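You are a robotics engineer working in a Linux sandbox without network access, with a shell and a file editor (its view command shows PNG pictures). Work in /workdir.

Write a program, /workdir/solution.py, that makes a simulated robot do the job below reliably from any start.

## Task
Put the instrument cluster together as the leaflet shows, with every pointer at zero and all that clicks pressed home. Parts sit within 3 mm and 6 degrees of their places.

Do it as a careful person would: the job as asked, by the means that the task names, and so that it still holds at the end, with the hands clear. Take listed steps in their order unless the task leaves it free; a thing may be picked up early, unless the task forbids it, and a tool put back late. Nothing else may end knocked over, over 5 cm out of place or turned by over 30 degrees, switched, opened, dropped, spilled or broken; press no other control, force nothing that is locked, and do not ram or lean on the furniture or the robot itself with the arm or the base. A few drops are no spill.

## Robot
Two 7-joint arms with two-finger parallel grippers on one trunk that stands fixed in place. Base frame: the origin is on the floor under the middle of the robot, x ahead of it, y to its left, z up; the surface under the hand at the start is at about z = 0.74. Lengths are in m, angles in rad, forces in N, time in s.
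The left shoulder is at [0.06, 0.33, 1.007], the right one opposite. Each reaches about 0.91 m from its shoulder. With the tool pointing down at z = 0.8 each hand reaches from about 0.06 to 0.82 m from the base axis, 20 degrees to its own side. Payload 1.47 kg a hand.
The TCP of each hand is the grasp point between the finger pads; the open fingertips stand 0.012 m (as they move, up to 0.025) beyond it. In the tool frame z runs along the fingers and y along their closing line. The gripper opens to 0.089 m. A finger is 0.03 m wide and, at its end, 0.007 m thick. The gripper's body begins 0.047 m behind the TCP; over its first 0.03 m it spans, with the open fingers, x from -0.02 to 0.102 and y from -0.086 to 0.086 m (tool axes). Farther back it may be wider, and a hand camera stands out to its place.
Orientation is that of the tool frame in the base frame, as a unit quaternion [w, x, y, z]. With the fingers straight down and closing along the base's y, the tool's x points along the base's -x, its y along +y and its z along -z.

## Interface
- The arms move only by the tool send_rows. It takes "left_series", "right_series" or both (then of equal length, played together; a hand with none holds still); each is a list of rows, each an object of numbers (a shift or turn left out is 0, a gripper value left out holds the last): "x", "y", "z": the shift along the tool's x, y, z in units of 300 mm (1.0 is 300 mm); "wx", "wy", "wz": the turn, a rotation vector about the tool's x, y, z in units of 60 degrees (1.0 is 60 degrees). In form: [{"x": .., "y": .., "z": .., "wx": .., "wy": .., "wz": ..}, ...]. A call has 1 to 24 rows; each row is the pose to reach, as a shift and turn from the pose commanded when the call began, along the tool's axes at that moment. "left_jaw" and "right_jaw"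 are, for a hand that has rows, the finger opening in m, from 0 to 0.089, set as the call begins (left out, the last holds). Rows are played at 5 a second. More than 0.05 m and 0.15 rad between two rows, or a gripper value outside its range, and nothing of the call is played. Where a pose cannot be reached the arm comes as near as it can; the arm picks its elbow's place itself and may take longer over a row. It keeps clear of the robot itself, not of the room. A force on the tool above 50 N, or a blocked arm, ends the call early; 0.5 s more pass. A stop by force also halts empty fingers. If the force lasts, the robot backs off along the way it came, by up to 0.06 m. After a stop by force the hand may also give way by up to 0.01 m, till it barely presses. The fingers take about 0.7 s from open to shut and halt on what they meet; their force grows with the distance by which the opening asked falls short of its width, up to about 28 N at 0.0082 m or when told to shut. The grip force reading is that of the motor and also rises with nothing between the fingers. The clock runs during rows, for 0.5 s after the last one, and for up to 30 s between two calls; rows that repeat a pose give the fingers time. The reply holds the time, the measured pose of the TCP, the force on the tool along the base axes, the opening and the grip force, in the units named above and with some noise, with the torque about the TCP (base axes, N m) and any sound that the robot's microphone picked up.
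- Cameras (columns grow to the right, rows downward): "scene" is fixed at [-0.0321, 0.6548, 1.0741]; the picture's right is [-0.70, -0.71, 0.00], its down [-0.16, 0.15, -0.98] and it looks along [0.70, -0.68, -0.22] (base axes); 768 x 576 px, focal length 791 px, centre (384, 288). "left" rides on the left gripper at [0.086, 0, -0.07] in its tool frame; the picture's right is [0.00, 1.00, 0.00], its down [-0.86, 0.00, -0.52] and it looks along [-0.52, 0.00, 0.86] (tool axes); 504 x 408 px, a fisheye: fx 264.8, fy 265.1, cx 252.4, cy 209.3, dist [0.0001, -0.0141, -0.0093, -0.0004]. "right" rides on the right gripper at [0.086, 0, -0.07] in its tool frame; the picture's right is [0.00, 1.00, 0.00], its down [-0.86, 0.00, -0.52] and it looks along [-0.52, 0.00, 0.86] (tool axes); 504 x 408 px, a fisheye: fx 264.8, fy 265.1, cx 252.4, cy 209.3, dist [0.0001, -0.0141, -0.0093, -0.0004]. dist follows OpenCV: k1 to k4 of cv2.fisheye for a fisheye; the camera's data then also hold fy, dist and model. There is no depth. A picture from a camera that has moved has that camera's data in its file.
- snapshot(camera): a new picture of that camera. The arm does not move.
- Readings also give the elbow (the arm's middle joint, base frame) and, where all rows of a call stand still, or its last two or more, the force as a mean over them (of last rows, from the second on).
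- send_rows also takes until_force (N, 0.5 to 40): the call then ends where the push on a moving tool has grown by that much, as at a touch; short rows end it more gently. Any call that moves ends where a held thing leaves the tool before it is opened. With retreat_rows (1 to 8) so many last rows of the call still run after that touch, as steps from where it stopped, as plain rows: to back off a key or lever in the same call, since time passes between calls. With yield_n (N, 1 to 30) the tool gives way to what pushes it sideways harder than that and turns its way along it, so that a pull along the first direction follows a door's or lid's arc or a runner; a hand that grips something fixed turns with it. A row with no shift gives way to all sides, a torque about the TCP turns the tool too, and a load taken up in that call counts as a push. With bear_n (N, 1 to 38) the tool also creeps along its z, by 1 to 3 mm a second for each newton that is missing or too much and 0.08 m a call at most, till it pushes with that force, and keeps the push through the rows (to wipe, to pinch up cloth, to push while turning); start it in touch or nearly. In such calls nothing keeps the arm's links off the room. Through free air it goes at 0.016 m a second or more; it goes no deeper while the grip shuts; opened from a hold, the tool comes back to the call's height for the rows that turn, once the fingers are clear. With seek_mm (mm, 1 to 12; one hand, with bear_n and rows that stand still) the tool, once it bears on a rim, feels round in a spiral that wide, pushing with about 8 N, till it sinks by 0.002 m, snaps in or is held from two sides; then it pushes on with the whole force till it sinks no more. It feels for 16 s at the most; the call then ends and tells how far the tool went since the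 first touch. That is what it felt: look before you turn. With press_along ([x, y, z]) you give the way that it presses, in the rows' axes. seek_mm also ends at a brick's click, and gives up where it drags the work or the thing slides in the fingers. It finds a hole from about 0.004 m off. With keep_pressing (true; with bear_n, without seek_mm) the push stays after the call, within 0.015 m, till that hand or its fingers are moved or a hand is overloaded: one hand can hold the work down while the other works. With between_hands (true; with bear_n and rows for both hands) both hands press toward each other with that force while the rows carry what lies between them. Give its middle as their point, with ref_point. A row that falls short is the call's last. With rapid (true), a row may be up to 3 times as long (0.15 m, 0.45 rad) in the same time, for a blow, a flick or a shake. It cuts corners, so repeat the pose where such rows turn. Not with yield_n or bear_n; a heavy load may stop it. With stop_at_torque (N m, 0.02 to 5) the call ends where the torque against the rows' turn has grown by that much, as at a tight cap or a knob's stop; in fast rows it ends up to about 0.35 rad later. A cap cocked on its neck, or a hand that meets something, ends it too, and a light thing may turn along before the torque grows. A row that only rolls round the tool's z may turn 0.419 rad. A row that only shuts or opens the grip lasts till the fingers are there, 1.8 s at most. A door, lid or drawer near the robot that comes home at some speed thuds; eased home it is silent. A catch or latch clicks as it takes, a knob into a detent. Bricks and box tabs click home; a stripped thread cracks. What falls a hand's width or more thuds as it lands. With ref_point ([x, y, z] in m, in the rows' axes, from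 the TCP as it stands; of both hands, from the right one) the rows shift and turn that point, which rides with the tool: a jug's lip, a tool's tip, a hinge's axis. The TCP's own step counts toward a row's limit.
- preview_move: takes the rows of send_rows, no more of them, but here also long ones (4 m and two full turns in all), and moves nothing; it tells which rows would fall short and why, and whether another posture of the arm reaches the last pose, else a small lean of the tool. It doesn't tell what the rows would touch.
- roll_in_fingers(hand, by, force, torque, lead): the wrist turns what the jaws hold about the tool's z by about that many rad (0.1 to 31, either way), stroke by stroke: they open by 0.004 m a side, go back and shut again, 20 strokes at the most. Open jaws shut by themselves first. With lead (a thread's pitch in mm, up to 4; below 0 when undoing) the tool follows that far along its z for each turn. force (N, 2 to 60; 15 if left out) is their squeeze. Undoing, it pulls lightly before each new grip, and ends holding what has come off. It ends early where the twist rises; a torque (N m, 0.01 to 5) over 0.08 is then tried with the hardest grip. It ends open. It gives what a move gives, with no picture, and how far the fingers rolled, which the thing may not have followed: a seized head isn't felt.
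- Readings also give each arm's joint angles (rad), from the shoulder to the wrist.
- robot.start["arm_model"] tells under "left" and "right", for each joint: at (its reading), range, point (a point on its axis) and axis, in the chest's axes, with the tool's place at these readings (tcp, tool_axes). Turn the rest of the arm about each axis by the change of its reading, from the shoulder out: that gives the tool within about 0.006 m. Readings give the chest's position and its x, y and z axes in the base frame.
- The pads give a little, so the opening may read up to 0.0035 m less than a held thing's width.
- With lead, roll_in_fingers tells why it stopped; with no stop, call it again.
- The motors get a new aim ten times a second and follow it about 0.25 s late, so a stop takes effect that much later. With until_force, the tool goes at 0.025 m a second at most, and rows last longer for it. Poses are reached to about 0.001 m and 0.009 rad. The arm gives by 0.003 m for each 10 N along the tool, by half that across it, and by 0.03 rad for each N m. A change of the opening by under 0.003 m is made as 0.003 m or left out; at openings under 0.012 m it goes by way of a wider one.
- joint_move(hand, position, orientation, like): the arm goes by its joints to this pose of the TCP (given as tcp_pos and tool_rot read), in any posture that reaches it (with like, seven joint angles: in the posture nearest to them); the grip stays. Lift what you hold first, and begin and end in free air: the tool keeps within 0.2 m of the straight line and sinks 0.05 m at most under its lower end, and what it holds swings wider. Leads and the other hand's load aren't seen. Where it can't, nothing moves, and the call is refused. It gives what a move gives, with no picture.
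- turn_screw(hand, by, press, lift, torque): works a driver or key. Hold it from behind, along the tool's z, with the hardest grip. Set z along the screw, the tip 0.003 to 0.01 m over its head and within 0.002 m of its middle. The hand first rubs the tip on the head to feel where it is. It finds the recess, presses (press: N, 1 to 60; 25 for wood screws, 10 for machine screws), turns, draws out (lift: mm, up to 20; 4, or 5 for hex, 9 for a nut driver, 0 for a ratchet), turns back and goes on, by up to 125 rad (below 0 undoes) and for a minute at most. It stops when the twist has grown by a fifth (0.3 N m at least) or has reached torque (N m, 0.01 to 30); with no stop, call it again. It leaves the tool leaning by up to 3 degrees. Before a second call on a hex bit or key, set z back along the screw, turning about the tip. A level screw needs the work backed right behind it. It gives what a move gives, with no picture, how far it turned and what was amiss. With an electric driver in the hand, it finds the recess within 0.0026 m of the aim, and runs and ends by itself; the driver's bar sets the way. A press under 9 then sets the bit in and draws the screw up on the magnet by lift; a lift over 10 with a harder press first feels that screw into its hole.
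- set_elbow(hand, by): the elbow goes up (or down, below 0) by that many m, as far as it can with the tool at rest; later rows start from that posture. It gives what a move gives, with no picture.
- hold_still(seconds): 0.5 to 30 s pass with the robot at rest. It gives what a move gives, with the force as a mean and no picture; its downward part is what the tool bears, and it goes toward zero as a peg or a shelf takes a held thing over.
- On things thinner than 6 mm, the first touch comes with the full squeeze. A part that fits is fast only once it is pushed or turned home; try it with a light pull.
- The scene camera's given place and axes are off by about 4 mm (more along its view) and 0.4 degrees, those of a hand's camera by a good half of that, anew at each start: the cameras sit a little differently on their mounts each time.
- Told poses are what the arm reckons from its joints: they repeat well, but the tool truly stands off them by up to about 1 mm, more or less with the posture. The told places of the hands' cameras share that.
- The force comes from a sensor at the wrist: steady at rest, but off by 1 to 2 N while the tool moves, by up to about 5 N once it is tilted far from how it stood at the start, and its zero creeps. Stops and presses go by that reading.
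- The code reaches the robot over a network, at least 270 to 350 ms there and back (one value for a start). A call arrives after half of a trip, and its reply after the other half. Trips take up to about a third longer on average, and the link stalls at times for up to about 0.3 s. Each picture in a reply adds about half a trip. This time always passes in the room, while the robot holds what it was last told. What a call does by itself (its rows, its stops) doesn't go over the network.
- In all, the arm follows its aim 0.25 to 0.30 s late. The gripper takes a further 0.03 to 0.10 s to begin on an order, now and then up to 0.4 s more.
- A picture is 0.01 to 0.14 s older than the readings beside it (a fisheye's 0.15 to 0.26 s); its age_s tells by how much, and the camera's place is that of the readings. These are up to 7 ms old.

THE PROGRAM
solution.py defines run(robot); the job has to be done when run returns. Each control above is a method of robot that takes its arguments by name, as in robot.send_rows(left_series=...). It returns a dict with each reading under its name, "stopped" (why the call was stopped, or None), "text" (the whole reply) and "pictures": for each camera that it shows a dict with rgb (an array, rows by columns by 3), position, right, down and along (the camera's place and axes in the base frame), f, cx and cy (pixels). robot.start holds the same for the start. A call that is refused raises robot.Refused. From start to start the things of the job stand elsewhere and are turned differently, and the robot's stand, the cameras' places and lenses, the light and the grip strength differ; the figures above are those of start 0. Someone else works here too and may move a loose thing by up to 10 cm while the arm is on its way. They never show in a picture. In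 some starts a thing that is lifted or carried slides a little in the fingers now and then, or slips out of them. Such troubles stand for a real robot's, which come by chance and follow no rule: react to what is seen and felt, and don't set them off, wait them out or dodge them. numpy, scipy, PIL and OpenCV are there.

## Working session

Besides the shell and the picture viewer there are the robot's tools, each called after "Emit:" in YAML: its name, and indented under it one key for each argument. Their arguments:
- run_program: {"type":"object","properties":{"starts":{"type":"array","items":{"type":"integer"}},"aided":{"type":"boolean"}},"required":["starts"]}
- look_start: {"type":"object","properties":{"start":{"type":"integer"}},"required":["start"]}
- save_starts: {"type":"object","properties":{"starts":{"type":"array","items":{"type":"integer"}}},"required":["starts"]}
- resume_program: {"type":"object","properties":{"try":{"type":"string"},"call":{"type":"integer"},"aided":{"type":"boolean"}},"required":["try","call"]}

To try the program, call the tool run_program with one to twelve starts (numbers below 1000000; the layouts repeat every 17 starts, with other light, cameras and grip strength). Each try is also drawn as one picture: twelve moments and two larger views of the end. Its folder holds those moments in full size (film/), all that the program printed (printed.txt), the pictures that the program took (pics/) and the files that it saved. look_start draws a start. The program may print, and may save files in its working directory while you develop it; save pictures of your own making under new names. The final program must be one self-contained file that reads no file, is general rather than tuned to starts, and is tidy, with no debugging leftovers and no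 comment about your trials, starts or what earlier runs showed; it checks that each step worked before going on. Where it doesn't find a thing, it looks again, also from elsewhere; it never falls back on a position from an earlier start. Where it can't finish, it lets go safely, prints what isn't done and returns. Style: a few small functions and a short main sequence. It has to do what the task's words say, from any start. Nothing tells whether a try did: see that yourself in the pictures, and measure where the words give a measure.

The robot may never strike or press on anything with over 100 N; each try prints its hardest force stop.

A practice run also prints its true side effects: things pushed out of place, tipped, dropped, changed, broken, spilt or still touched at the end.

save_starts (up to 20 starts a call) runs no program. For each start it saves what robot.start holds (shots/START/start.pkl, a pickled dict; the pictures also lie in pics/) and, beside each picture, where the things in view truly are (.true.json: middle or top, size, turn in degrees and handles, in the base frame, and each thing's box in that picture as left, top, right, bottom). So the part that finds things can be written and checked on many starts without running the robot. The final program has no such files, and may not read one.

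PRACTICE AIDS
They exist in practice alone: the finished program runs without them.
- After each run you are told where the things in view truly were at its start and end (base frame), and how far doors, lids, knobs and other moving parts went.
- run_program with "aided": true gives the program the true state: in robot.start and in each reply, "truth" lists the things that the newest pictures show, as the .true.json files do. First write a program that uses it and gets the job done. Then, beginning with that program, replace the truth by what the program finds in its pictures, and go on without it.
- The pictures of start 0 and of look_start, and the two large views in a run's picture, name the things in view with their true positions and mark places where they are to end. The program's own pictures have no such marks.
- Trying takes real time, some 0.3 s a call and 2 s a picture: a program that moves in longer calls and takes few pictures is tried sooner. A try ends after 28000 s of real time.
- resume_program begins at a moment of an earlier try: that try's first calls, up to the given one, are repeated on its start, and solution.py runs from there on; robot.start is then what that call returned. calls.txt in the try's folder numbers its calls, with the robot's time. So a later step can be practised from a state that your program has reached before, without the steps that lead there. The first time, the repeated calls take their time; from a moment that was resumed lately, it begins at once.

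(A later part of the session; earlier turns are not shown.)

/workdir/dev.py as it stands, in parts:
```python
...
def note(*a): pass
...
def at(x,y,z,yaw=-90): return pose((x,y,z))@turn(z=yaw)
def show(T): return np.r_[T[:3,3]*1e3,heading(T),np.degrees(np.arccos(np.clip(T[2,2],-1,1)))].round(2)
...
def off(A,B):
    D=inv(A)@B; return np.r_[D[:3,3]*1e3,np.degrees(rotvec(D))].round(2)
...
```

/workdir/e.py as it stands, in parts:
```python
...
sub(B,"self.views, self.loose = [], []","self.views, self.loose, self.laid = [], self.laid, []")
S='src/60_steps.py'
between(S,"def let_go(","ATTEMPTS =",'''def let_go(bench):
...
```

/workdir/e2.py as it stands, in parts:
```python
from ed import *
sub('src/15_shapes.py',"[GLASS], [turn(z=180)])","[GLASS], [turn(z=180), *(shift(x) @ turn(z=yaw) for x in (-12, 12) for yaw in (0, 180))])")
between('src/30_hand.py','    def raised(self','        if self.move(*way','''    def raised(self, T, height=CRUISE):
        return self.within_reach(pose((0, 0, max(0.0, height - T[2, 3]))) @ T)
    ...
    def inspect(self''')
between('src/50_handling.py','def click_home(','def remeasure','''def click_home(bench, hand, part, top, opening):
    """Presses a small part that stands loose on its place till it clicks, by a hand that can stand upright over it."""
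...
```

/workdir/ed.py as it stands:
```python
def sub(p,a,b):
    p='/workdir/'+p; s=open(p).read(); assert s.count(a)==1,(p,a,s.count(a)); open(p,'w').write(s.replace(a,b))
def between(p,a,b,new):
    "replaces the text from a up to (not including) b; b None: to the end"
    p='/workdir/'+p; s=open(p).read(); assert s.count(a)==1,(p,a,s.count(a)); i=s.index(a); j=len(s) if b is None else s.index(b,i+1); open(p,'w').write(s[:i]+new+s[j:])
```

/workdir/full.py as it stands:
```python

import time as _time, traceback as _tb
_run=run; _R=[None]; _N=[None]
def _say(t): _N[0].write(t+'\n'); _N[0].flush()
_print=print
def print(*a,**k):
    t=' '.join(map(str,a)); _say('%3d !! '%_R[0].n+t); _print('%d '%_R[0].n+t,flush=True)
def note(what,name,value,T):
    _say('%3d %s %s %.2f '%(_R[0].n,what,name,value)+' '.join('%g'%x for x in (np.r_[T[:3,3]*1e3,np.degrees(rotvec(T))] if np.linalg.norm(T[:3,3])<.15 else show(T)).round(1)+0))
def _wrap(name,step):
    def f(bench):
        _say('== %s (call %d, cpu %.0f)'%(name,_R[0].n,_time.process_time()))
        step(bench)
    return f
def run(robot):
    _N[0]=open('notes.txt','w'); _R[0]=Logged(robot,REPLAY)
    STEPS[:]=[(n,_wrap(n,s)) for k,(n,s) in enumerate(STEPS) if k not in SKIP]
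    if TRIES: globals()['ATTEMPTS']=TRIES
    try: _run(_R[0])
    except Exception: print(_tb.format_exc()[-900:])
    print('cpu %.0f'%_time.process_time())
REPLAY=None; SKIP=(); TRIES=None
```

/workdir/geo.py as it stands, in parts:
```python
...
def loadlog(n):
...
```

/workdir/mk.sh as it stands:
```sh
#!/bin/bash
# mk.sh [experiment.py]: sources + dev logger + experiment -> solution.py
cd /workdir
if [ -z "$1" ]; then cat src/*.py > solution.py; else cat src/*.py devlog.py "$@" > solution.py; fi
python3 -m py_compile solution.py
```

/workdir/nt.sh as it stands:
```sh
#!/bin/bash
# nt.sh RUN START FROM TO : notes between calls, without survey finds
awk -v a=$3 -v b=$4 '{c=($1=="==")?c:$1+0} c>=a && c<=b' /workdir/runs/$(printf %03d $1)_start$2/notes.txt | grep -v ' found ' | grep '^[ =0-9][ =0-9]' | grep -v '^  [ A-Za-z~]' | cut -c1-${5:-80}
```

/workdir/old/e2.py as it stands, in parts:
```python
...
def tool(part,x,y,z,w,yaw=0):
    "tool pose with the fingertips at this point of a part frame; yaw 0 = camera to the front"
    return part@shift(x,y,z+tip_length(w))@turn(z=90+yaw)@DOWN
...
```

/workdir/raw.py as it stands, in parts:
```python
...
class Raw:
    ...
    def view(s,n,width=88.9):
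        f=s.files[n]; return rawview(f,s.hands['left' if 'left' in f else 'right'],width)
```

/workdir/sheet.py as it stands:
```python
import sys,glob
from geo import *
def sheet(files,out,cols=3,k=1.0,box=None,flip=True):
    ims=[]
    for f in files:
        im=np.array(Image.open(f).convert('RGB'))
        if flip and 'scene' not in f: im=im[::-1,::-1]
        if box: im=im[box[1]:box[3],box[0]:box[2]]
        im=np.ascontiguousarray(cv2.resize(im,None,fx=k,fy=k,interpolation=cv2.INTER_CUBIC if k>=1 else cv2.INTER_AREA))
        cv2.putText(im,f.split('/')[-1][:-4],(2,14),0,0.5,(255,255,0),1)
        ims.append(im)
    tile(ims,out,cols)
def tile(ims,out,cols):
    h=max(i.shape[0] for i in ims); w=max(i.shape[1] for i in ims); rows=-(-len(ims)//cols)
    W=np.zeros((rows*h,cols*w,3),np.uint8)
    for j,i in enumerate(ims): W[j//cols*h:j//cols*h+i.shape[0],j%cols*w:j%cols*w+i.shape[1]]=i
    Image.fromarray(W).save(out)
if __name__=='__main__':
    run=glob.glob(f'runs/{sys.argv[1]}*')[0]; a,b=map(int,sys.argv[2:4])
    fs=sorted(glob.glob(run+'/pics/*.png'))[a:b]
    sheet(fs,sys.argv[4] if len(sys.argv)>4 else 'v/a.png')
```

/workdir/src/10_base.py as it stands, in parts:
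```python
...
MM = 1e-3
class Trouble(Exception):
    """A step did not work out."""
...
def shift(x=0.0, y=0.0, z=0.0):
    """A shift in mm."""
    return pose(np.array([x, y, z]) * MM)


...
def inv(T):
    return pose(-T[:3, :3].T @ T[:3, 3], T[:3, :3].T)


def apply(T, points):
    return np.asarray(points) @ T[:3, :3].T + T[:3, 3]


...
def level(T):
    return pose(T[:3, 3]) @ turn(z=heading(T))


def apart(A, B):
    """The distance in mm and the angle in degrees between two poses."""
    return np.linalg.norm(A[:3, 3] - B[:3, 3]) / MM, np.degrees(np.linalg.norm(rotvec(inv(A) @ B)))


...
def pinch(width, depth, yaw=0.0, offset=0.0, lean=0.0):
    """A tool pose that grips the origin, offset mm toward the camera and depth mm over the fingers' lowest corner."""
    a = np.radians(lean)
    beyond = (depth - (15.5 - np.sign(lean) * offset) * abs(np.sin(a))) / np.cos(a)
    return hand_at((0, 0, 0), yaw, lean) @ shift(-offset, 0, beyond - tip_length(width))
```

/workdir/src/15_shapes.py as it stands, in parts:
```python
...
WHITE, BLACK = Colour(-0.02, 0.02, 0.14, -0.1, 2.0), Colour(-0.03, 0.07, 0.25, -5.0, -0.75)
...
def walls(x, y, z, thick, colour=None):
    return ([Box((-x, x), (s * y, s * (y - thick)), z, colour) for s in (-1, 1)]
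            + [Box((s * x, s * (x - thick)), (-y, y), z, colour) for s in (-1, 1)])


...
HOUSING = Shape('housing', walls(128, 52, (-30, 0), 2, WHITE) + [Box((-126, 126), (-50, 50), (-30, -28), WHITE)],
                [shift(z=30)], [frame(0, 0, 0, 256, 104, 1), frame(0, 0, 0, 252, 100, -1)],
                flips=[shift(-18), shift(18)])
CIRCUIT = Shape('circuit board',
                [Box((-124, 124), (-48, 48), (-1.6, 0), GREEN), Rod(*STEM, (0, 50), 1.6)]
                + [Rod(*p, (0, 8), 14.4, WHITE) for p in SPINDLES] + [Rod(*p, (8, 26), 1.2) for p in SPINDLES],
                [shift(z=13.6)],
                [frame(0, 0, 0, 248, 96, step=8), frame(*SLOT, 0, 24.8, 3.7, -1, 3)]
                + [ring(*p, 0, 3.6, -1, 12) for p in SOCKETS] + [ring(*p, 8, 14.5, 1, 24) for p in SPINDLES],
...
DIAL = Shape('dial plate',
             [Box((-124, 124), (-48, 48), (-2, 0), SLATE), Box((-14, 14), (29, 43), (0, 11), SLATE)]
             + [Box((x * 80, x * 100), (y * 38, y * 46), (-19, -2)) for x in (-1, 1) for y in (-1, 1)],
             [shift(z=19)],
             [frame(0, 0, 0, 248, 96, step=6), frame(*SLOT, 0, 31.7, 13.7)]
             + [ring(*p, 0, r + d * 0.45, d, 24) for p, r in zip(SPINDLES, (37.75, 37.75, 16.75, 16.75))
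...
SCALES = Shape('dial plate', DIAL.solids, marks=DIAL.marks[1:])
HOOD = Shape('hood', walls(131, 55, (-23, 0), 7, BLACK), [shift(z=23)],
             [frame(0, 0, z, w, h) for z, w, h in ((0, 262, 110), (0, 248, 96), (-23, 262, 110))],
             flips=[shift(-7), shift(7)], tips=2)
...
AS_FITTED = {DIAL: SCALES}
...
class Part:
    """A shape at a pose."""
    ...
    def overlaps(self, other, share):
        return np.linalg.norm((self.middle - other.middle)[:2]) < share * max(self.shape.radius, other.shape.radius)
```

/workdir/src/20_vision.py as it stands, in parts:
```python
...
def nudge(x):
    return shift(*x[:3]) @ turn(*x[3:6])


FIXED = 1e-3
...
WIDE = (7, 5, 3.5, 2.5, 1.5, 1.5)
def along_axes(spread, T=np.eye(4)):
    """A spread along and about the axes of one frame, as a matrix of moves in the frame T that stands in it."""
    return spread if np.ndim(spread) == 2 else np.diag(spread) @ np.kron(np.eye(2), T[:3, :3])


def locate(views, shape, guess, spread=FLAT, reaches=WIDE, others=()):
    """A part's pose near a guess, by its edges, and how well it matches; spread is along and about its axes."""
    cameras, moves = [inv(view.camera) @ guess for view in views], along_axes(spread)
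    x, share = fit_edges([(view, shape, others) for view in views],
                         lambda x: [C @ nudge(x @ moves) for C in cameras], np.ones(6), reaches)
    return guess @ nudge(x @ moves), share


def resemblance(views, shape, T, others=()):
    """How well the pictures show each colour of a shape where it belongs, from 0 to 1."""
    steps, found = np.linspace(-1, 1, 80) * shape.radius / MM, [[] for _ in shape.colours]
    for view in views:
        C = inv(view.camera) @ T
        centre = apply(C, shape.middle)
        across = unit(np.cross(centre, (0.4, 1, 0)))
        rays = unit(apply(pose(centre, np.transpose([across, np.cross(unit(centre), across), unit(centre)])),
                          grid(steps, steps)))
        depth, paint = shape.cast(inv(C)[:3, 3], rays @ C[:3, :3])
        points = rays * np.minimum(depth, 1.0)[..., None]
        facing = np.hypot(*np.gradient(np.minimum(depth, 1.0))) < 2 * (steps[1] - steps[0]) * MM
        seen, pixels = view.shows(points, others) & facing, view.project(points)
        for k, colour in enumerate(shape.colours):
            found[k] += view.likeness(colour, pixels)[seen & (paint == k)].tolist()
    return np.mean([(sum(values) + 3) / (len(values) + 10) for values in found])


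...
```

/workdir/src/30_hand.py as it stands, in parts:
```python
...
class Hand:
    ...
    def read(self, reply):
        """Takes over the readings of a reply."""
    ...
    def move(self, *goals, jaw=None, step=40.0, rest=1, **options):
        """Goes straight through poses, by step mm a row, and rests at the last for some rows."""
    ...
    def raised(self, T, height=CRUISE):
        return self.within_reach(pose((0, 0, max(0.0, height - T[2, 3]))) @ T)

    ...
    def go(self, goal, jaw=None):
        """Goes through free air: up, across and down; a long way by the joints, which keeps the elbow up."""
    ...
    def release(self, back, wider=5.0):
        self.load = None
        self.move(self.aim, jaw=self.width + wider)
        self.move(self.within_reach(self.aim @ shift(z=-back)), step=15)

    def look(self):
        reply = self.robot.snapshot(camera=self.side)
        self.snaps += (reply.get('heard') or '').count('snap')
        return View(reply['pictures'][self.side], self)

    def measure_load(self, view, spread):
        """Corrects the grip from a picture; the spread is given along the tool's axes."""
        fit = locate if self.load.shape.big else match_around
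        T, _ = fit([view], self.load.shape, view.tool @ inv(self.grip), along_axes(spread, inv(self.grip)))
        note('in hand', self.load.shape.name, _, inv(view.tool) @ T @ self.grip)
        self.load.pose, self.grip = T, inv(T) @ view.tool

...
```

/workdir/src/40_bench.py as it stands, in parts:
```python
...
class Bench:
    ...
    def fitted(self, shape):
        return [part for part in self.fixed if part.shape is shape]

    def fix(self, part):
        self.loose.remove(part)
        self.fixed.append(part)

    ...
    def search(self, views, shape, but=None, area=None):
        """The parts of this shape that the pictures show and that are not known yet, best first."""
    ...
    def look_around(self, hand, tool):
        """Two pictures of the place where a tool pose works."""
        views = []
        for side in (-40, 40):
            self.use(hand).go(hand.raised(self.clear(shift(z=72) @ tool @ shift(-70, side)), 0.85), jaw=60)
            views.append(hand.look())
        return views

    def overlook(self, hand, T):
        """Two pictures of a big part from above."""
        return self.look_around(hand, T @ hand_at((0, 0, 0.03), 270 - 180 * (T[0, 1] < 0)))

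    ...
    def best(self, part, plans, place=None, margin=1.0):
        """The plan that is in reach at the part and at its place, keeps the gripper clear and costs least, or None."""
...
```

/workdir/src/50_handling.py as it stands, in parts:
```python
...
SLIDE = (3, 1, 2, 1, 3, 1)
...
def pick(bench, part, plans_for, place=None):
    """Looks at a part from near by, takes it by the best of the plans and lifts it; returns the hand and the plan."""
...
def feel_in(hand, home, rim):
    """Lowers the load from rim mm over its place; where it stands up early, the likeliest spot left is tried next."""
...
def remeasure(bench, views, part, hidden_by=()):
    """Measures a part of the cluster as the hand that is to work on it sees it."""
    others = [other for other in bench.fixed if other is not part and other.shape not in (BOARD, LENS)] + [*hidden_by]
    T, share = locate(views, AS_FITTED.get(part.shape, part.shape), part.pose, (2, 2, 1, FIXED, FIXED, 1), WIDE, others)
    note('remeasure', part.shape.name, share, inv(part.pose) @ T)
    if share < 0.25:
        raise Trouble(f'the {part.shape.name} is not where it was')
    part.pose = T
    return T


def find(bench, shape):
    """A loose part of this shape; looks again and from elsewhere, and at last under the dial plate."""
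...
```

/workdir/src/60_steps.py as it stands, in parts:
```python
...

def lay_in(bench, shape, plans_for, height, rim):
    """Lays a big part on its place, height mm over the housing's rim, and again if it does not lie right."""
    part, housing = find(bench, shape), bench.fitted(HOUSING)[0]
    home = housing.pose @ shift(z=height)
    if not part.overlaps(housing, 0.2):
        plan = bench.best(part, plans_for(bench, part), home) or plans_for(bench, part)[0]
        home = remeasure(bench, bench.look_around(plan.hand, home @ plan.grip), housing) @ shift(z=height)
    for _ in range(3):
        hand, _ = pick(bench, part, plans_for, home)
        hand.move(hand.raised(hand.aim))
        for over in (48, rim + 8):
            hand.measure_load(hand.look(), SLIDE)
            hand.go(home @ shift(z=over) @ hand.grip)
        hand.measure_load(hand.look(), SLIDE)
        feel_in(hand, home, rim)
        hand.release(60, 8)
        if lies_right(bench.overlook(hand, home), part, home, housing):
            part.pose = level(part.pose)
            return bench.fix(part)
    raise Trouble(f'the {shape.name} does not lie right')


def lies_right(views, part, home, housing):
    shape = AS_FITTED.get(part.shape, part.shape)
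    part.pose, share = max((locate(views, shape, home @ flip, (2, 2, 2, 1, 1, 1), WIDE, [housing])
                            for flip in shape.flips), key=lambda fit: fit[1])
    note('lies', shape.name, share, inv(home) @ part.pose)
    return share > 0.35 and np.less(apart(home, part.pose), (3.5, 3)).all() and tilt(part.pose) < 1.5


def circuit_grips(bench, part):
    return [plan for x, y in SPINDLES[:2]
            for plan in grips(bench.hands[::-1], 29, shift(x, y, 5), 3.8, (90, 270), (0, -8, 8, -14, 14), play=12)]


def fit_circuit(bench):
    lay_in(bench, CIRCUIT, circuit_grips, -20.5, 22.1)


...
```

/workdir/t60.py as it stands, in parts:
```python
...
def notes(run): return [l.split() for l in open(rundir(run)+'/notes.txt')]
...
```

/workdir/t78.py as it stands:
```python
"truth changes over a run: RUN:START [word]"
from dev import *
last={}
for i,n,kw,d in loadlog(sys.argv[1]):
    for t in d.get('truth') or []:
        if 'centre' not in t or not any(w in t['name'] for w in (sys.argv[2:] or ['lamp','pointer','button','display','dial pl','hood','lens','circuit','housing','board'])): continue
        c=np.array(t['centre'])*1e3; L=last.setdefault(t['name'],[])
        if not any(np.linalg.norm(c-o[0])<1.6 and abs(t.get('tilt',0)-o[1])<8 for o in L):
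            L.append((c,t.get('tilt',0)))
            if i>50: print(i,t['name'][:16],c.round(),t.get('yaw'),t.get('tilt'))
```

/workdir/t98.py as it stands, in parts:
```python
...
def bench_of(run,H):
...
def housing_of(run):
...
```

```bash
cd /workdir; export OMP_NUM_THREADS=1; cat > e_.py <<'E'
from ed import *
sub('src/20_vision.py','''def resemblance(''','''def locate_near(views, shape, guess, moves, spread, others=()):
    """The best of the fits that start from a guess after each of some moves."""
    return max((locate(views, shape, guess @ move, spread, WIDE, others) for move in moves),
               key=lambda fit: fit[1] - 0.01 * apart(guess, fit[0])[0])


def resemblance(''')
sub('src/30_hand.py','''        fit = locate if self.load.shape.big else match_around
        T, _ = fit([view], self.load.shape, view.tool @ inv(self.grip), along_axes(spread, inv(self.grip)))
''','''        fit = partial(locate_near, moves=[shift(z=z) for z in (0, -3.5, 3.5)]) if self.load.shape.big else match_around
        T, _ = fit([view], self.load.shape, view.tool @ inv(self.grip), spread=along_axes(spread, inv(self.grip)))
''')
sub('src/50_handling.py','''    T, share = locate(views, AS_FITTED.get(part.shape, part.shape), part.pose, (2, 2, 1, FIXED, FIXED, 1), WIDE, others)
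''','''    T, share = locate_near(views, AS_FITTED.get(part.shape, part.shape), part.pose, [shift(x) for x in (0, -2.5, 2.5)],
                           (2, 2, 1, FIXED, FIXED, 1), others)
''')
sub('src/60_steps.py','''    part.pose, share = max((locate(views, shape, home @ flip, (2, 2, 2, 1, 1, 1), WIDE, [housing])
                            for flip in shape.flips), key=lambda fit: fit[1])
''','''    part.pose, share = locate_near(views, shape, home, shape.flips, (2, 2, 2, 1, 1, 1), [housing])
''')
sub('src/15_shapes.py','''walls(131, 55, (-23, 0), 7, BLACK), [shift(z=23)],''','''walls(131, 55, (-23, 0), 7, BLACK), [shift(z=23), shift(z=48.2)],''')
E
python3 e_.py; cat > t113.py <<'E'
from t98 import *
def truth_at(run,call,word):
    last=None
    for i,n,kw,d in loadlog(run):
        if i>call: break
        for t in d.get('truth') or []:
            if word in t['name']: last=t
    return last
for d in sorted(glob.glob('runs/038_*'))+sorted(glob.glob('runs/034_*')):
    run='%d:%s'%(int(d[5:8]),d.split('start')[1]); L=open(d+'/notes.txt').read().split('\n')
    H=housing_of(run); V,B=bench_of(run,H); inh=False; k=0; overs=[]
    for l in L:
        if l.startswith('=='): inh=l.startswith('== hood')
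        if inh and ' over ' in l: overs.append(l.split()[2])
        if inh and 'remeasure housing' in l and k==0: c0=int(l.split()[0])
        if inh and 'in hand' in l:
            k+=1
            if k==2:
                c=int(l.split()[0]); v=V[c]
                t=truth_at(run,c,'housing'); H=at(*t['centre'][:2],.778,t['yaw'])
                G=min((shift(0,-51.5,-6)@pinch(7,6,y) for y in (0,180)),key=lambda G:-(v.tool@inv(G))[0,1])
                hood=Part(HOOD,v.tool@inv(G)); D=Part(DIAL,H@shift(z=-1.3)); mv=[shift(x) for x in (0,-2.5,2.5)]
                out=[]
                for W,o in (([V[c0-2],V[c0]],[D]),([v],[D,hood]),([V[c0-2],V[c0],v],[D,hood])):
                    for x in (-2,2):
                        A,s=locate_near(W,HOUSING,H@shift(x),mv,(2,2,1,FIXED,FIXED,1),o); out.append('%s %.2f'%(off(H,A)[[0,1,2,5]].round(1),s) if x<0 else '%.1f |'%off(H,A)[0])
    print(run,*out,overs[:5])
E
python3 t113.py
```

```text
38:104 [ 0.8 -0.4  0.2  0.4] 0.96 0.8 | [ 0.9  0.  -0.2  0.5] 0.94 0.3 | [ 0.9 -0.3  0.2  0.4] 0.94 0.9 | ['3.40', '2.72', '2.55', '1.76', '2.08']
38:35 [-0.2 -0.3 -0.4 -0.1] 0.90 -0.2 | [ 0.  -0.2 -0.2  0. ] 0.95 0.1 | [-0.  -0.2 -0.2 -0. ] 0.95 -0.0 | ['1.85']
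38:72 [-0.3 -0.2  0.5  0. ] 0.94 -0.3 | [ 0.5  0.2 -0.1 -0. ] 0.99 0.6 | [-0.2 -0.1  0.3 -0. ] 0.94 -0.1 | ['6.19', '-0.17']
38:80 [-0.2  0.5 -0.7  0.1] 0.95 -0.2 | [-0.   0.3 -0.3  0.1] 0.97 0.0 | [-0.1  0.5 -0.6  0.1] 0.96 -0.1 | ['0.08']
38:81 [-0.7 -0.8 -0.1  0.2] 0.92 -0.7 | [-0.8 -0.6 -0.5  0.2] 0.90 -0.8 | [-0.7 -0.8 -0.1  0.2] 0.91 -0.7 | ['1.53']
38:83 [ 0.  -0.8 -0.6 -0.1] 0.75 0.1 | [-0.8 -0.6 -0.2 -0.2] 0.88 -0.7 | [-0.7 -0.7 -0.4 -0. ] 0.80 -0.7 | ['-0.63']
38:84 [-1.1 -1.  -0.3 -0.3] 0.84 -0.7 | [-0.8  1.1 -2.4 -0. ] 0.77 -0.9 | [-0.4 -1.  -0.1 -0.3] 0.79 -0.4 | ['2.58', '4.12', '4.01', '4.06', '3.97']
38:88 [ 0.3 -0.2 -0.  -0.1] 0.91 0.3 | [-0.3  0.1 -0.4 -0.1] 0.90 -0.2 | [-0.  -0.2  0.1 -0.1] 0.91 0.1 | ['0.24']
38:89 [-0.8 -0.4  0.4  0. ] 0.95 -0.8 | [-0.2  0.2 -0.1 -0.1] 0.95 -0.2 | [-0.9 -0.3  0.5 -0. ] 0.92 -0.8 | ['-1.41']
38:90 [ 0.3  1.6 -0.2  0. ] 0.92 0.3 | [ 0.2  1.4 -0.3  0.1] 0.95 0.2 | [ 0.2  1.5 -0.3  0. ] 0.91 0.2 | ['-0.27']
38:92 [-0.   0.3  0.6 -0.1] 0.94 -0.0 | [0.  0.4 0.1 0.1] 0.95 0.1 | [ 0.1  0.2  0.6 -0. ] 0.92 0.1 | ['0.99']
38:99 [-0.4 -0.  -0.1 -0.1] 0.92 -0.4 | [-0.2  0.2 -0.2 -0.2] 0.94 -0.2 | [-0.3  0.1 -0.1 -0.2] 0.91 -0.2 | ['-1.48']
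34:103 [0.2 0.7 0.4 0.1] 0.71 0.2 | [1.  1.  0.3 0. ] 0.76 1.0 | [1.  0.7 0.4 0.1] 0.69 1.0 | ['-0.88']
34:38 [-2.6 -0.8 -0.5 -0. ] 0.88 0.2 | [ 0.  -0.5 -0.3 -0. ] 0.93 0.1 | [ 0.  -0.7 -0.2 -0.1] 0.87 0.0 | ['0.82']
34:56 [-2.6 -0.8 -0.5 -0. ] 0.88 0.2 | [ 0.  -0.5 -0.3 -0. ] 0.93 0.1 | [ 0.  -0.7 -0.2 -0.1] 0.87 0.0 | []
34:63 [-0.6  1.   0.5  0. ] 0.70 -0.5 | [-1.2  0.1  0.1 -0.2] 0.71 -1.1 | [-0.8  0.8 -0.9 -0.2] 0.56 -0.8 | ['1.11']
34:64 [-1.2  0.1  0.6  0.1] 0.72 -1.1 | [-0.5  0.3  0.2  0.3] 0.73 -0.5 | [-0.5  0.2  0.4  0.2] 0.73 -0.5 | ['-1.58']
34:66 [ 0.7 -0.4 -0.4 -0.1] 0.96 0.8 | [ 1.3  0.1 -0.2 -0. ] 0.96 1.3 | [ 0.7 -0.3 -0.2 -0.1] 0.91 0.8 | ['-1.22']
34:67 [ 0.1  0.   1.  -0. ] 0.98 0.2 | [-1.3 -0.6  0.4 -0.1] 0.99 -1.2 | [-1.3 -0.   1.   0. ] 0.69 -1.2 | ['1.33']
34:74 [-0.5  0.2 -0.3 -0.2] 0.88 -0.5 | [ 0.1  0.2  0.1 -0.2] 0.96 0.1 | [ 0.   0.2  0.1 -0.2] 0.91 0.0 | ['-0.61']
34:77 [-0.8  0.5  0.7 -0.1] 0.97 -0.8 | [-0.7  0.6 -0.3 -0.1] 1.00 -0.6 | [-0.7  0.4  0.4 -0. ] 0.91 -0.7 | ['2.43', '1.83']
34:82 [ 1.  -0.9 -2.  -0.3] 0.90 1.0 | [ 0.5 -0.9 -1.3 -0.3] 0.93 0.6 | [ 0.5 -0.8 -1.4 -0.3] 0.92 0.6 | ['-0.66']
34:85 [-1.6 -0.3  0.   0.1] 0.94 -1.6 | [-1.2 -0.5 -0.2  0.1] 0.95 -1.2 | [-1.3 -0.4 -0.3  0.1] 0.95 -1.2 | ['-0.08']
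34:93 [ 1.2 -0.4  0.2  0.1] 0.89 1.2 | [-0.1 -0.5  0.   0. ] 0.90 -0.1 | [ 0.4 -0.4 -0.   0. ] 0.87 0.8 | ['-0.00']
```

```bash
cd /workdir; export OMP_NUM_THREADS=1; grep -H " lies hood" runs/03[3468]_*/notes.txt runs/02*/notes.txt | sed 's/runs.//; s/.notes.txt//' | cut -c1-100; python3 t78.py 38:104 hood | sed -n 1,40p | tr '\n' ';'; grep -h " lies [cd]" runs/03[348]_*/notes.txt | awk '{a=sqrt($9*$9+$10*$10); print $3,a}' | sort -k2 -n | tail -8
```

```text
033_start50:634 lies hood 1.00 0.3 -0.3 -0.1 0.1 -0.2 0.1
033_start55:847 lies hood 0.99 -0.2 -0.3 -0.8 0.3 -0.1 0.1
033_start58:643 lies hood 1.00 -0.5 -0.6 -1.4 0.3 -0.1 -0.1
033_start60:730 lies hood 0.98 -0.1 -0.1 -1.2 0.2 0 0.2
033_start61:644 lies hood 0.97 -0.2 0.2 -0.8 0.2 -0.3 0
033_start62:602 lies hood 0.98 -0.8 -0.3 -1.4 0.3 -0.1 0
033_start65:829 lies hood 0.97 0.8 -0.4 -0.3 0.2 -0.1 -0.1
033_start68:794 lies hood 0.99 -0.1 0.4 -1.1 0.2 -0.3 0.1
033_start70:636 lies hood 0.97 -0.3 -0.2 -0.3 0 -0.2 0.2
033_start71:672 lies hood 0.96 0.6 -0.2 -1.2 0 -0.5 0.1
033_start76:660 lies hood 1.00 0.2 -0.1 -0.4 0 -0.2 0.1
033_start86:711 lies hood 0.97 -0.3 -0.5 -1.3 0.1 -0.1 0.1
034_start103:670 lies hood 0.93 0.2 -0.5 -1.8 0.5 -0.3 0.1
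034_start38:632 lies hood 0.99 -0.5 -0.4 -1 0.1 -0.1 0
034_start63:639 lies hood 0.98 -0.3 -0.9 -1.5 0.2 -0.4 0
034_start64:680 lies hood 0.99 -0.1 -0.2 -2 0.2 0 0
034_start66:665 lies hood 0.97 0.2 -0.1 -0.6 0.2 -0.2 0
034_start67:618 lies hood 0.99 -0.1 -0.6 -1.1 0 0 0.1
034_start74:630 lies hood 0.98 -0.1 -0.2 -0.3 0.4 -0.2 0.1
034_start77:667 lies hood 1.00 0.6 -0.6 0.8 0.2 -1.4 0.1
034_start82:801 lies hood 0.99 0.1 -0.3 -0.5 0 -0.1 0.2
034_start85:693 lies hood 0.98 0.3 -0.5 -1.2 0.2 0 0.1
034_start93:630 lies hood 0.98 -0.8 -0.3 -1.6 0.1 -0.2 0
038_start104:699 lies hood 0.78 -0.8 -0.2 0.1 -0.1 -2 -0.3
038_start104:784 lies hood 0.90 0.4 -0.4 0.1 0 -2 0
038_start104:830 lies hood 0.82 0 0.2 0.1 0 -2 0
038_start104:1151 lies hood 0.70 3.4 0 -1.5 -0.1 -0.8 0
038_start104:1208 lies hood 0.99 -0.6 -0.3 0 -0.1 -1.8 -0.2
038_start104:1263 lies hood 0.73 -0.1 0 0 -0.1 -2.1 -0.4
038_start35:655 lies hood 0.99 0.2 -0.2 -0.8 0.2 0 0
038_start72:622 lies hood 0.97 0.2 0.3 -1.2 0.1 -0.3 -0.1
038_start80:671 lies hood 0.80 -0.1 0.2 -0.4 -0.2 -0.3 0.1
038_start81:610 lies hood 0.96 -0.4 -0.3 -1.2 0 -0.2 0
038_start83:609 lies hood 0.96 -0.4 0 -0.9 0.3 -0.1 -0.1
038_start84:908 lies hood 0.95 0.2 -0.2 -1.3 0.1 -0.2 0
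038_start88:667 lies hood 0.99 -0.5 -0.4 -1.3 0 -0.1 0
038_start89:616 lies hood 1.00 0.3 0.2 -1.1 0.3 -0.2 0
038_start90:632 lies hood 0.98 -0.3 -0.1 -0.4 0.5 0 0
038_start92:655 lies hood 0.97 0 -0.2 -1.3 -0.1 -0.1 0.1
038_start99:875 lies hood 0.96 -0.2 0.2 -1.1 0 -0.1 0.1
023_start0:287 lies hood 0.94 0.8 -1.2 1.1 0.1 -0.1 0.3
023_start3:359 lies hood 0.90 0.3 -0.5 -0.1 0 0.2 0
023_start7:257 lies hood 0.94 0.4 -0.4 -0.2 0.3 0.1 -0.1
024_start0:244 lies hood 0.91 0 0 0 0.1 0 -0.1
024_start3:246 lies hood 0.87 0.1 0.3 -0.6 0.2 0 0.1
024_start7:256 lies hood 0.99 -0.1 0.9 -1.3 0.4 0.1 0.1
025_start1:272 lies hood 0.97 0 0 -0.7 -0.1 -1 0.2
025_start10:310 lies hood 0.90 -0.2 0 -1 0.3 0 0.2
025_start5:271 lies hood 0.88 0.3 0.4 -0.9 0.1 0 0.2
026_start4:520 lies hood 0.99 -0.1 0.1 -1.1 0.2 0 -0.1
027_start0:654 lies hood 0.99 -0.4 -0.5 -0.7 0.2 -0.1 0.1
027_start5:641 lies hood 0.97 -0.6 -0.6 -1.4 0 -0.2 0.1
027_start8:627 lies hood 0.99 -0.1 0.5 -0.9 0.3 0 -0.1
028_start10:597 lies hood 0.97 -0.3 -0.4 -0.9 0.1 0.1 -0.1
028_start12:741 lies hood 0.97 -0.1 -0.6 -1.3 0.2 0.1 0
028_start15:681 lies hood 0.88 0.3 -0.4 -1.4 -0.1 0.1 0.2
028_start16:684 lies hood 0.99 0.3 -1 -0.2 0 -0.1 0
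028_start18:667 lies hood 0.97 -0.3 -0.7 -1.1 0.4 0 0.2
028_start23:829 lies hood 0.92 0.4 0 -0.8 0 -0.1 0.1
028_start4:781 lies hood 1.00 -0.2 0 -0.4 0.1 -0.2 0.2
029_start17:626 lies hood 0.99 -0.5 0 -1.3 0.1 -0.1 0.1
029_start22:625 lies hood 1.00 0.4 -0.3 -0.8 0.2 -0.1 0.3
029_start25:783 lies hood 0.95 -0.2 0 -1.2 0 -0.3 0.1
029_start26:666 lies hood 0.99 0.2 0.2 -0.4 0.2 -0.1 0
029_start28:602 lies hood 0.99 0.4 -0.6 -1.3 -0.2 -0.3 0.2
029_start30:667 lies hood 0.99 0.5 -1.1 -0.5 0.2 -0.3 0
029_start31:795 lies hood 0.85 -0.5 -1.7 -0.3 -0.3 0.3 0.2
029_start35:894 lies hood 0.99 -0.3 -0.2 -0.8 0.3 -0.2 0.1
029_start36:663 lies hood 0.98 0.2 -0.2 -1.6 0.2 -0.2 0.2
029_start40:658 lies hood 0.98 0 0.1 -1.2 0.1 -0.2 0.1
666 black cluster ho [ 545. -377.  780.] -80.0 0;667 black cluster ho [ 545. -377.  851.] -80.0 0;669 black cluster ho [552. -26. 851.] -90.0 0;670 black cluster ho [552. -27. 834.] -90.0 1;672 black cluster ho [552. -27. 800.] -90.0 1;674 black cluster ho [552. -27. 796.] -90.0 1;675 black cluster ho [553. -25. 794.] -90.0 0;676 black cluster ho [552. -26. 790.] -90.0 0;684 black cluster ho [552. -26. 793.] -90.0 1;692 black cluster ho [552. -26. 786.] -90.0 1;722 black cluster ho [551. -26. 806.] -90.0 1;723 black cluster ho [552. -26. 853.] -90.0 1;739 black cluster ho [551. -25. 794.] -90.0 1;755 black cluster ho [550. -26. 791.] -90.0 1;761 black cluster ho [553. -25. 791.] -90.0 1;772 black cluster ho [553. -27. 791.] -90.0 1;776 black cluster ho [552. -27. 788.] -90.0 1;807 black cluster ho [552. -27. 807.] -90.0 1;1120 black cluster ho [554. -27. 788.] -89.0 3;1121 black cluster ho [553. -27. 803.] -89.0 7;1122 black cluster ho [550. -24. 849.] -87.0 8;1124 black cluster ho [552. -31. 838.] -90.0 8;1126 black cluster ho [552. -31. 801.] -90.0 5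;1128 black cluster ho [553. -31. 798.] -90.0 5;1129 black cluster ho [552. -31. 795.] -90.0 5;1136 black cluster ho [552. -31. 793.] -90.0 4;1137 black cluster ho [552. -31. 791.] -90.0 4;1142 black cluster ho [552. -32. 789.] -90.0 1;1143 black cluster ho [552. -30. 786.] -90.0 1;1164 black cluster ho [552. -31. 804.] -90.0 0;1165 black cluster ho [551. -31. 851.] -90.0 0;1167 black cluster ho [553. -26. 833.] -90.0 1;1198 black cluster ho [551. -25. 792.] -90.0 1;1221 black cluster ho [553. -26. 806.] -90.0 1;dial 0.8
dial 0.8544
dial 0.9
dial 0.921954
dial 1.04403
dial 1.253
dial 1.27279
dial 1.45602
```

```bash
cd /workdir; export OMP_NUM_THREADS=1; python3 t78.py 34:77 hood | tail -8; ./nt.sh 34 77 655 760 | grep -v carry | cut -c1-120;  grep -H " lies [cd]" runs/03[348]_*/notes.txt | awk '{a=sqrt($9*$9+$10*$10); print a,$0}' | sort -n | tail -8;  grep -H " lies c" runs/03[348]_*/notes.txt | awk '{a=sqrt($9*$9+$10*$10); print a,$0}' | sort -n | tail -3
```

```text
646 black cluster ho [504. -78. 851.] 90.0 1
647 black cluster ho [503. -76. 835.] 90.0 1
649 black cluster ho [502. -77. 801.] 90.0 0
651 black cluster ho [504. -77. 797.] 90.0 0
652 black cluster ho [503. -77. 794.] 90.0 1
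653 black cluster ho [503. -77. 790.] 90.0 0
659 black cluster ho [503. -77. 788.] 90.0 1
716 black cluster ho [503. -79. 785.] 90.0 0
655 in hand hood 0.92 0.3 0.3 -0.6 0.3 -0.2 -0.3
659 on  2.33 0.1 -0.1 -1.8 0.2 0.4 0
659 over  1.83 0.4 0 2 0.2 -0.4 0
667 lies hood 1.00 0.6 -0.6 0.8 0.2 -1.4 0.1
== lens (call 667, cpu 163)
675 remeasure hood 0.74 1 -0.2 -1.5 0 0 0
683 remeasure hood 0.64 1 0.1 1.2 0 0 0.3
689 inspect lens 0.60 654.2 -405.3 767.5 -93.7 0
695 top  -1.73 563.2 -281.3 777.6 -48.7 154
716 lens down 0.00 -0.2 0.2 0.3 0 0 0
== catches of the lens (call 717, cpu 165)
726 top  0.31 503.3 -78.5 824 0.1 180
== button (call 730, cpu 165)
730 plan left 2.05 419.7 -2.6 778.2 0 180
739 inspect button 0.89 426.3 -2.9 759.3 0 0
739 plan left 2.05 418.3 -2.8 777.9 0 180
741 still button 0.15 0 0 0 0 0 0
745 inspect button 0.86 426.5 -3.1 759.3 0 0
745 plan left 2.05 418.5 -3.1 777.9 0 180
747 still button 0.15 0 0 0 0 0 0
752 plan left 1.54 468.2 -180.4 830 -89.8 180
756 in hand button 0.54 -0.2 -0.1 0 0 0 0
756 remeasure dial plate 0.49 -1 1 0.4 0 0 0
759 touch button 1.17 464.6 -179.5 836.2 -90.2 179.7
0.8 runs/038_start104/notes.txt:437 lies dial plate 0.49 -0.3 0.5 -0.8 0.8 0 0.1
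0.8544 runs/033_start61/notes.txt:439 lies dial plate 0.50 -0.1 0.2 -0.9 0.8 -0.3 0.1
0.9 runs/034_start77/notes.txt:455 lies dial plate 0.47 -0.3 0.1 -0.8 0.9 0 0
0.921954 runs/033_start50/notes.txt:427 lies dial plate 0.72 0.9 -0.2 -0.5 0.9 -0.2 0
1.04403 runs/038_start80/notes.txt:450 lies dial plate 0.58 0.6 0.1 -0.6 1 -0.3 0.1
1.253 runs/033_start55/notes.txt:395 lies dial plate 0.52 -0.5 0.1 -0.9 1.1 -0.6 0
1.27279 runs/034_start64/notes.txt:423 lies dial plate 0.45 0.2 0 -0.9 0.9 -0.9 -0.1
1.45602 runs/034_start74/notes.txt:402 lies dial plate 0.50 -0.5 0 -0.6 1.4 -0.4 -0.2
0.707107 runs/034_start63/notes.txt: 87 lies circuit board 0.75 -0.1 0.8 -0.7 0.1 -0.4 0
0.728011 runs/034_start67/notes.txt: 85 lies circuit board 0.84 0.5 -0.3 -0.7 -0.2 -0.1 -0.1
0.761577 runs/033_start71/notes.txt: 88 lies circuit board 0.80 0.4 -0.2 -0.7 -0.3 -0.3 -0.4
```

```bash
cd /workdir; export OMP_NUM_THREADS=1; cat > t114.py <<'E'
from dev import *
R={}
for f in glob.glob('runs/0[23]*/notes.txt'):
    if int(f[5:8])<27: continue
    for l in open(f):
        w=l.split()
        if w[1:2]==['lies']:
            sh={'hood':HOOD,'dial':DIAL,'circuit':CIRCUIT}[w[2]]; x=np.array(w[-6:],float)
            R.setdefault(w[2],[]).append((round((apply(nudge(x),sh.hull)-sh.hull)[:,2].max()/MM,1),f[5:-10],w[0]))
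for k,v in R.items(): print(k,len(v),sorted(v)[-10:])
E
python3 t114.py
```

```text
circuit 91 [(np.float64(0.8), '027_start7', '91'), (np.float64(0.8), '030_start52', '89'), (np.float64(0.8), '031_start47', '89'), (np.float64(0.8), '038_start99', '89'), (np.float64(0.9), '027_start1', '89'), (np.float64(0.9), '033_start70', '89'), (np.float64(1.0), '033_start65', '91'), (np.float64(1.3), '028_start10', '83'), (np.float64(1.3), '034_start82', '89'), (np.float64(1.5), '038_start104', '89')]
dial 77 [(np.float64(0.9), '038_start72', '431'), (np.float64(0.9), '038_start80', '450'), (np.float64(1.1), '031_start47', '418'), (np.float64(1.1), '033_start68', '572'), (np.float64(1.2), '031_start53', '415'), (np.float64(1.3), '033_start55', '395'), (np.float64(1.4), '034_start74', '402'), (np.float64(1.7), '028_start23', '573'), (np.float64(1.7), '030_start52', '580'), (np.float64(1.8), '034_start64', '423')]
hood 80 [(np.float64(0.5), '034_start74', '630'), (np.float64(0.5), '038_start80', '671'), (np.float64(0.6), '031_start44', '618'), (np.float64(0.7), '029_start31', '795'), (np.float64(4.2), '034_start77', '667'), (np.float64(4.2), '038_start104', '1208'), (np.float64(4.7), '038_start104', '784'), (np.float64(4.7), '038_start104', '830'), (np.float64(4.8), '038_start104', '699'), (np.float64(4.9), '038_start104', '1263')]
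```

```bash
cd /workdir; export OMP_NUM_THREADS=1; cat > e_.py <<'E'
from ed import *
s=open('src/60_steps.py').read()
a=s.index("def lay_in("); b=s.index("def circuit_grips")
s=s[:a]+'''def lay_in(bench, shape, plans_for, height, rim):
    """Lays a big part on its place, height mm over the housing's rim, and again if it does not lie right.

    The housing is measured beforehand, except for the hood, through which it can be seen on the way down.
    """
    part, housing = find(bench, shape), bench.fitted(HOUSING)[0]
    home = housing.pose @ shift(z=height)
    if not (shape is HOOD or part.overlaps(housing, 0.2)):
        plan = bench.best(part, plans_for(bench, part), home) or plans_for(bench, part)[0]
        home = remeasure(bench, bench.look_around(plan.hand, home @ plan.grip), housing) @ shift(z=height)
    for _ in range(3):
        hand, _ = pick(bench, part, plans_for, home)
        hand.move(hand.raised(hand.aim))
        hand.measure_load(hand.look(), SLIDE)
        for over in (48, rim + 8):
            hand.go(home @ shift(z=over) @ hand.grip)
            view = hand.look()
            hand.measure_load(view, SLIDE)
            if shape is HOOD and over == 48:
                home = remeasure(bench, [view], housing, hidden_by=[part]) @ shift(z=height)
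        feel_in(hand, home, rim)
        hand.release(60, 8)
        if lies_right(bench.overlook(hand, home), part, home, housing):
            part.pose = level(part.pose)
            return bench.fix(part)
    raise Trouble(f'the {shape.name} does not lie right')


def lies_right(views, part, home, housing):
    """Measures a big part anew; tells whether it is in its place with no corner standing up."""
    shape = AS_FITTED.get(part.shape, part.shape)
    part.pose, share = locate_near(views, shape, home, shape.flips, (2, 2, 2, 1, 1, 1), [housing])
    note('lies', shape.name, share, inv(home) @ part.pose)
    proud = (apply(part.pose, shape.hull) - apply(home, shape.hull))[:, 2].max()
    return share > 0.35 and np.less(apart(home, part.pose), (3.5, 3)).all() and proud < 2.5 * MM


'''+s[b:]
open('src/60_steps.py','w').write(s)
E
python3 e_.py; ./nt.sh 38 104 828 1125 | cut -c1-120 | head -60
```

```text
830 lies hood 0.82 0 0.2 0.1 0 -2 0
830  ERR 0.00 0 0 0 0 180 0
830 !! hood: the hood does not lie right
== hood (call 834, cpu 282)
918 plan right 5.91 503.5 -1.6 809.3 -90.4 163.4
924 inspect hood 0.80 548.7 -23.1 783 -90.3 8.4
924 plan None inf 548.7 -23.1 783 -90.3 8.4
924  ERR 0.00 0 0 0 0 180 0
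924 !! hood: the hood cannot be reached
== hood (call 928, cpu 347)
1012 plan None inf 550.6 -11.5 777.9 -89.4 2.5
1018 inspect hood 0.73 549.1 -19.4 775.7 -89.8 4.7
1018 plan None inf 549.1 -19.4 775.7 -89.8 4.7
1018  ERR 0.00 0 0 0 0 180 0
1018 !! hood: the hood cannot be reached
== hood (call 1022, cpu 415)
1106 plan right 8.94 502.8 -40 808.3 94.2 163.8
1112 inspect hood 0.82 549 -21 783.4 -85.2 12.1
1112 plan right 6.90 499.7 -15.3 805.5 -86.7 171.7
1116 still hood 0.53 0 0.7 0.1 -0.1 0.1 -0.4
1123 in hand hood 0.40 -0.2 0.4 -1.6 0.6 -0.9 -0.3
1125 in hand hood 0.46 -0.1 0 -2.8 0.2 -2.5 0
```

```bash
cd /workdir; export OMP_NUM_THREADS=1; cat > t115.py <<'E'
from t98 import *
import dev
dev.__dict__['note']=lambda *a: print('  ',a[0],a[1],round(a[2],2),show(a[3]))
for run,a,b in (('38:104',834,918),('38:104',615,643),('38:84',839,867),('38:84',22,52)):
    H=housing_of(run); V,B=bench_of(run,H); W=[V[c] for c in V if a<=c<=b]
    if a>100: B.fixed+=[Part(CIRCUIT,H@shift(z=-20.5)),Part(DIAL,H@shift(z=-1.3))]
    t=time.time(); print(run,len(W),show(H)); P=B.search(W[:7],HOOD); print('thorough'); P=B.search(W,HOOD); print(time.time()-t)
E
python3 t115.py
```

```text
38:104 20 [553. -30. 778. -90.   0.]
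   found hood 0.54 [551.86 -26.3  795.82  90.04   1.35]
thorough
   found hood 0.58 [552.68 -25.2  795.72  90.14   1.27]
24.592450618743896
38:104 7 [553. -30. 778. -90.   0.]
   found hood 0.71 [ 544.2  -377.79  769.72  100.19    0.54]
thorough
   found hood 0.71 [ 544.2  -377.79  769.72  100.19    0.54]
15.618236541748047
38:84 7 [453. -30. 778. -90.   0.]
   found hood 0.68 [ 445.68 -438.35  768.83  107.74    0.29]
thorough
   found hood 0.68 [ 445.68 -438.35  768.83  107.74    0.29]
12.61374568939209
38:84 7 [453. -30. 778. -90.   0.]
   found hood 0.7 [ 446.38 -438.75  769.18  108.01    0.32]
thorough
   found hood 0.7 [ 446.38 -438.75  769.18  108.01    0.32]
12.975679636001587
```

```bash
cd /workdir; cat x.py; ./mk.sh full.py x.py; python3 -c "import ast;ast.parse(open('solution.py').read())"; df -h /workdir | tail -1; awk 'length>120' src/*.py
```

```text
TRIES=None
/dev/vda        252G   12G   70G  15% /
    """Tells whether a pointer or button is the other way round: its foot has a hole, and a hub a groove near its top."""
```

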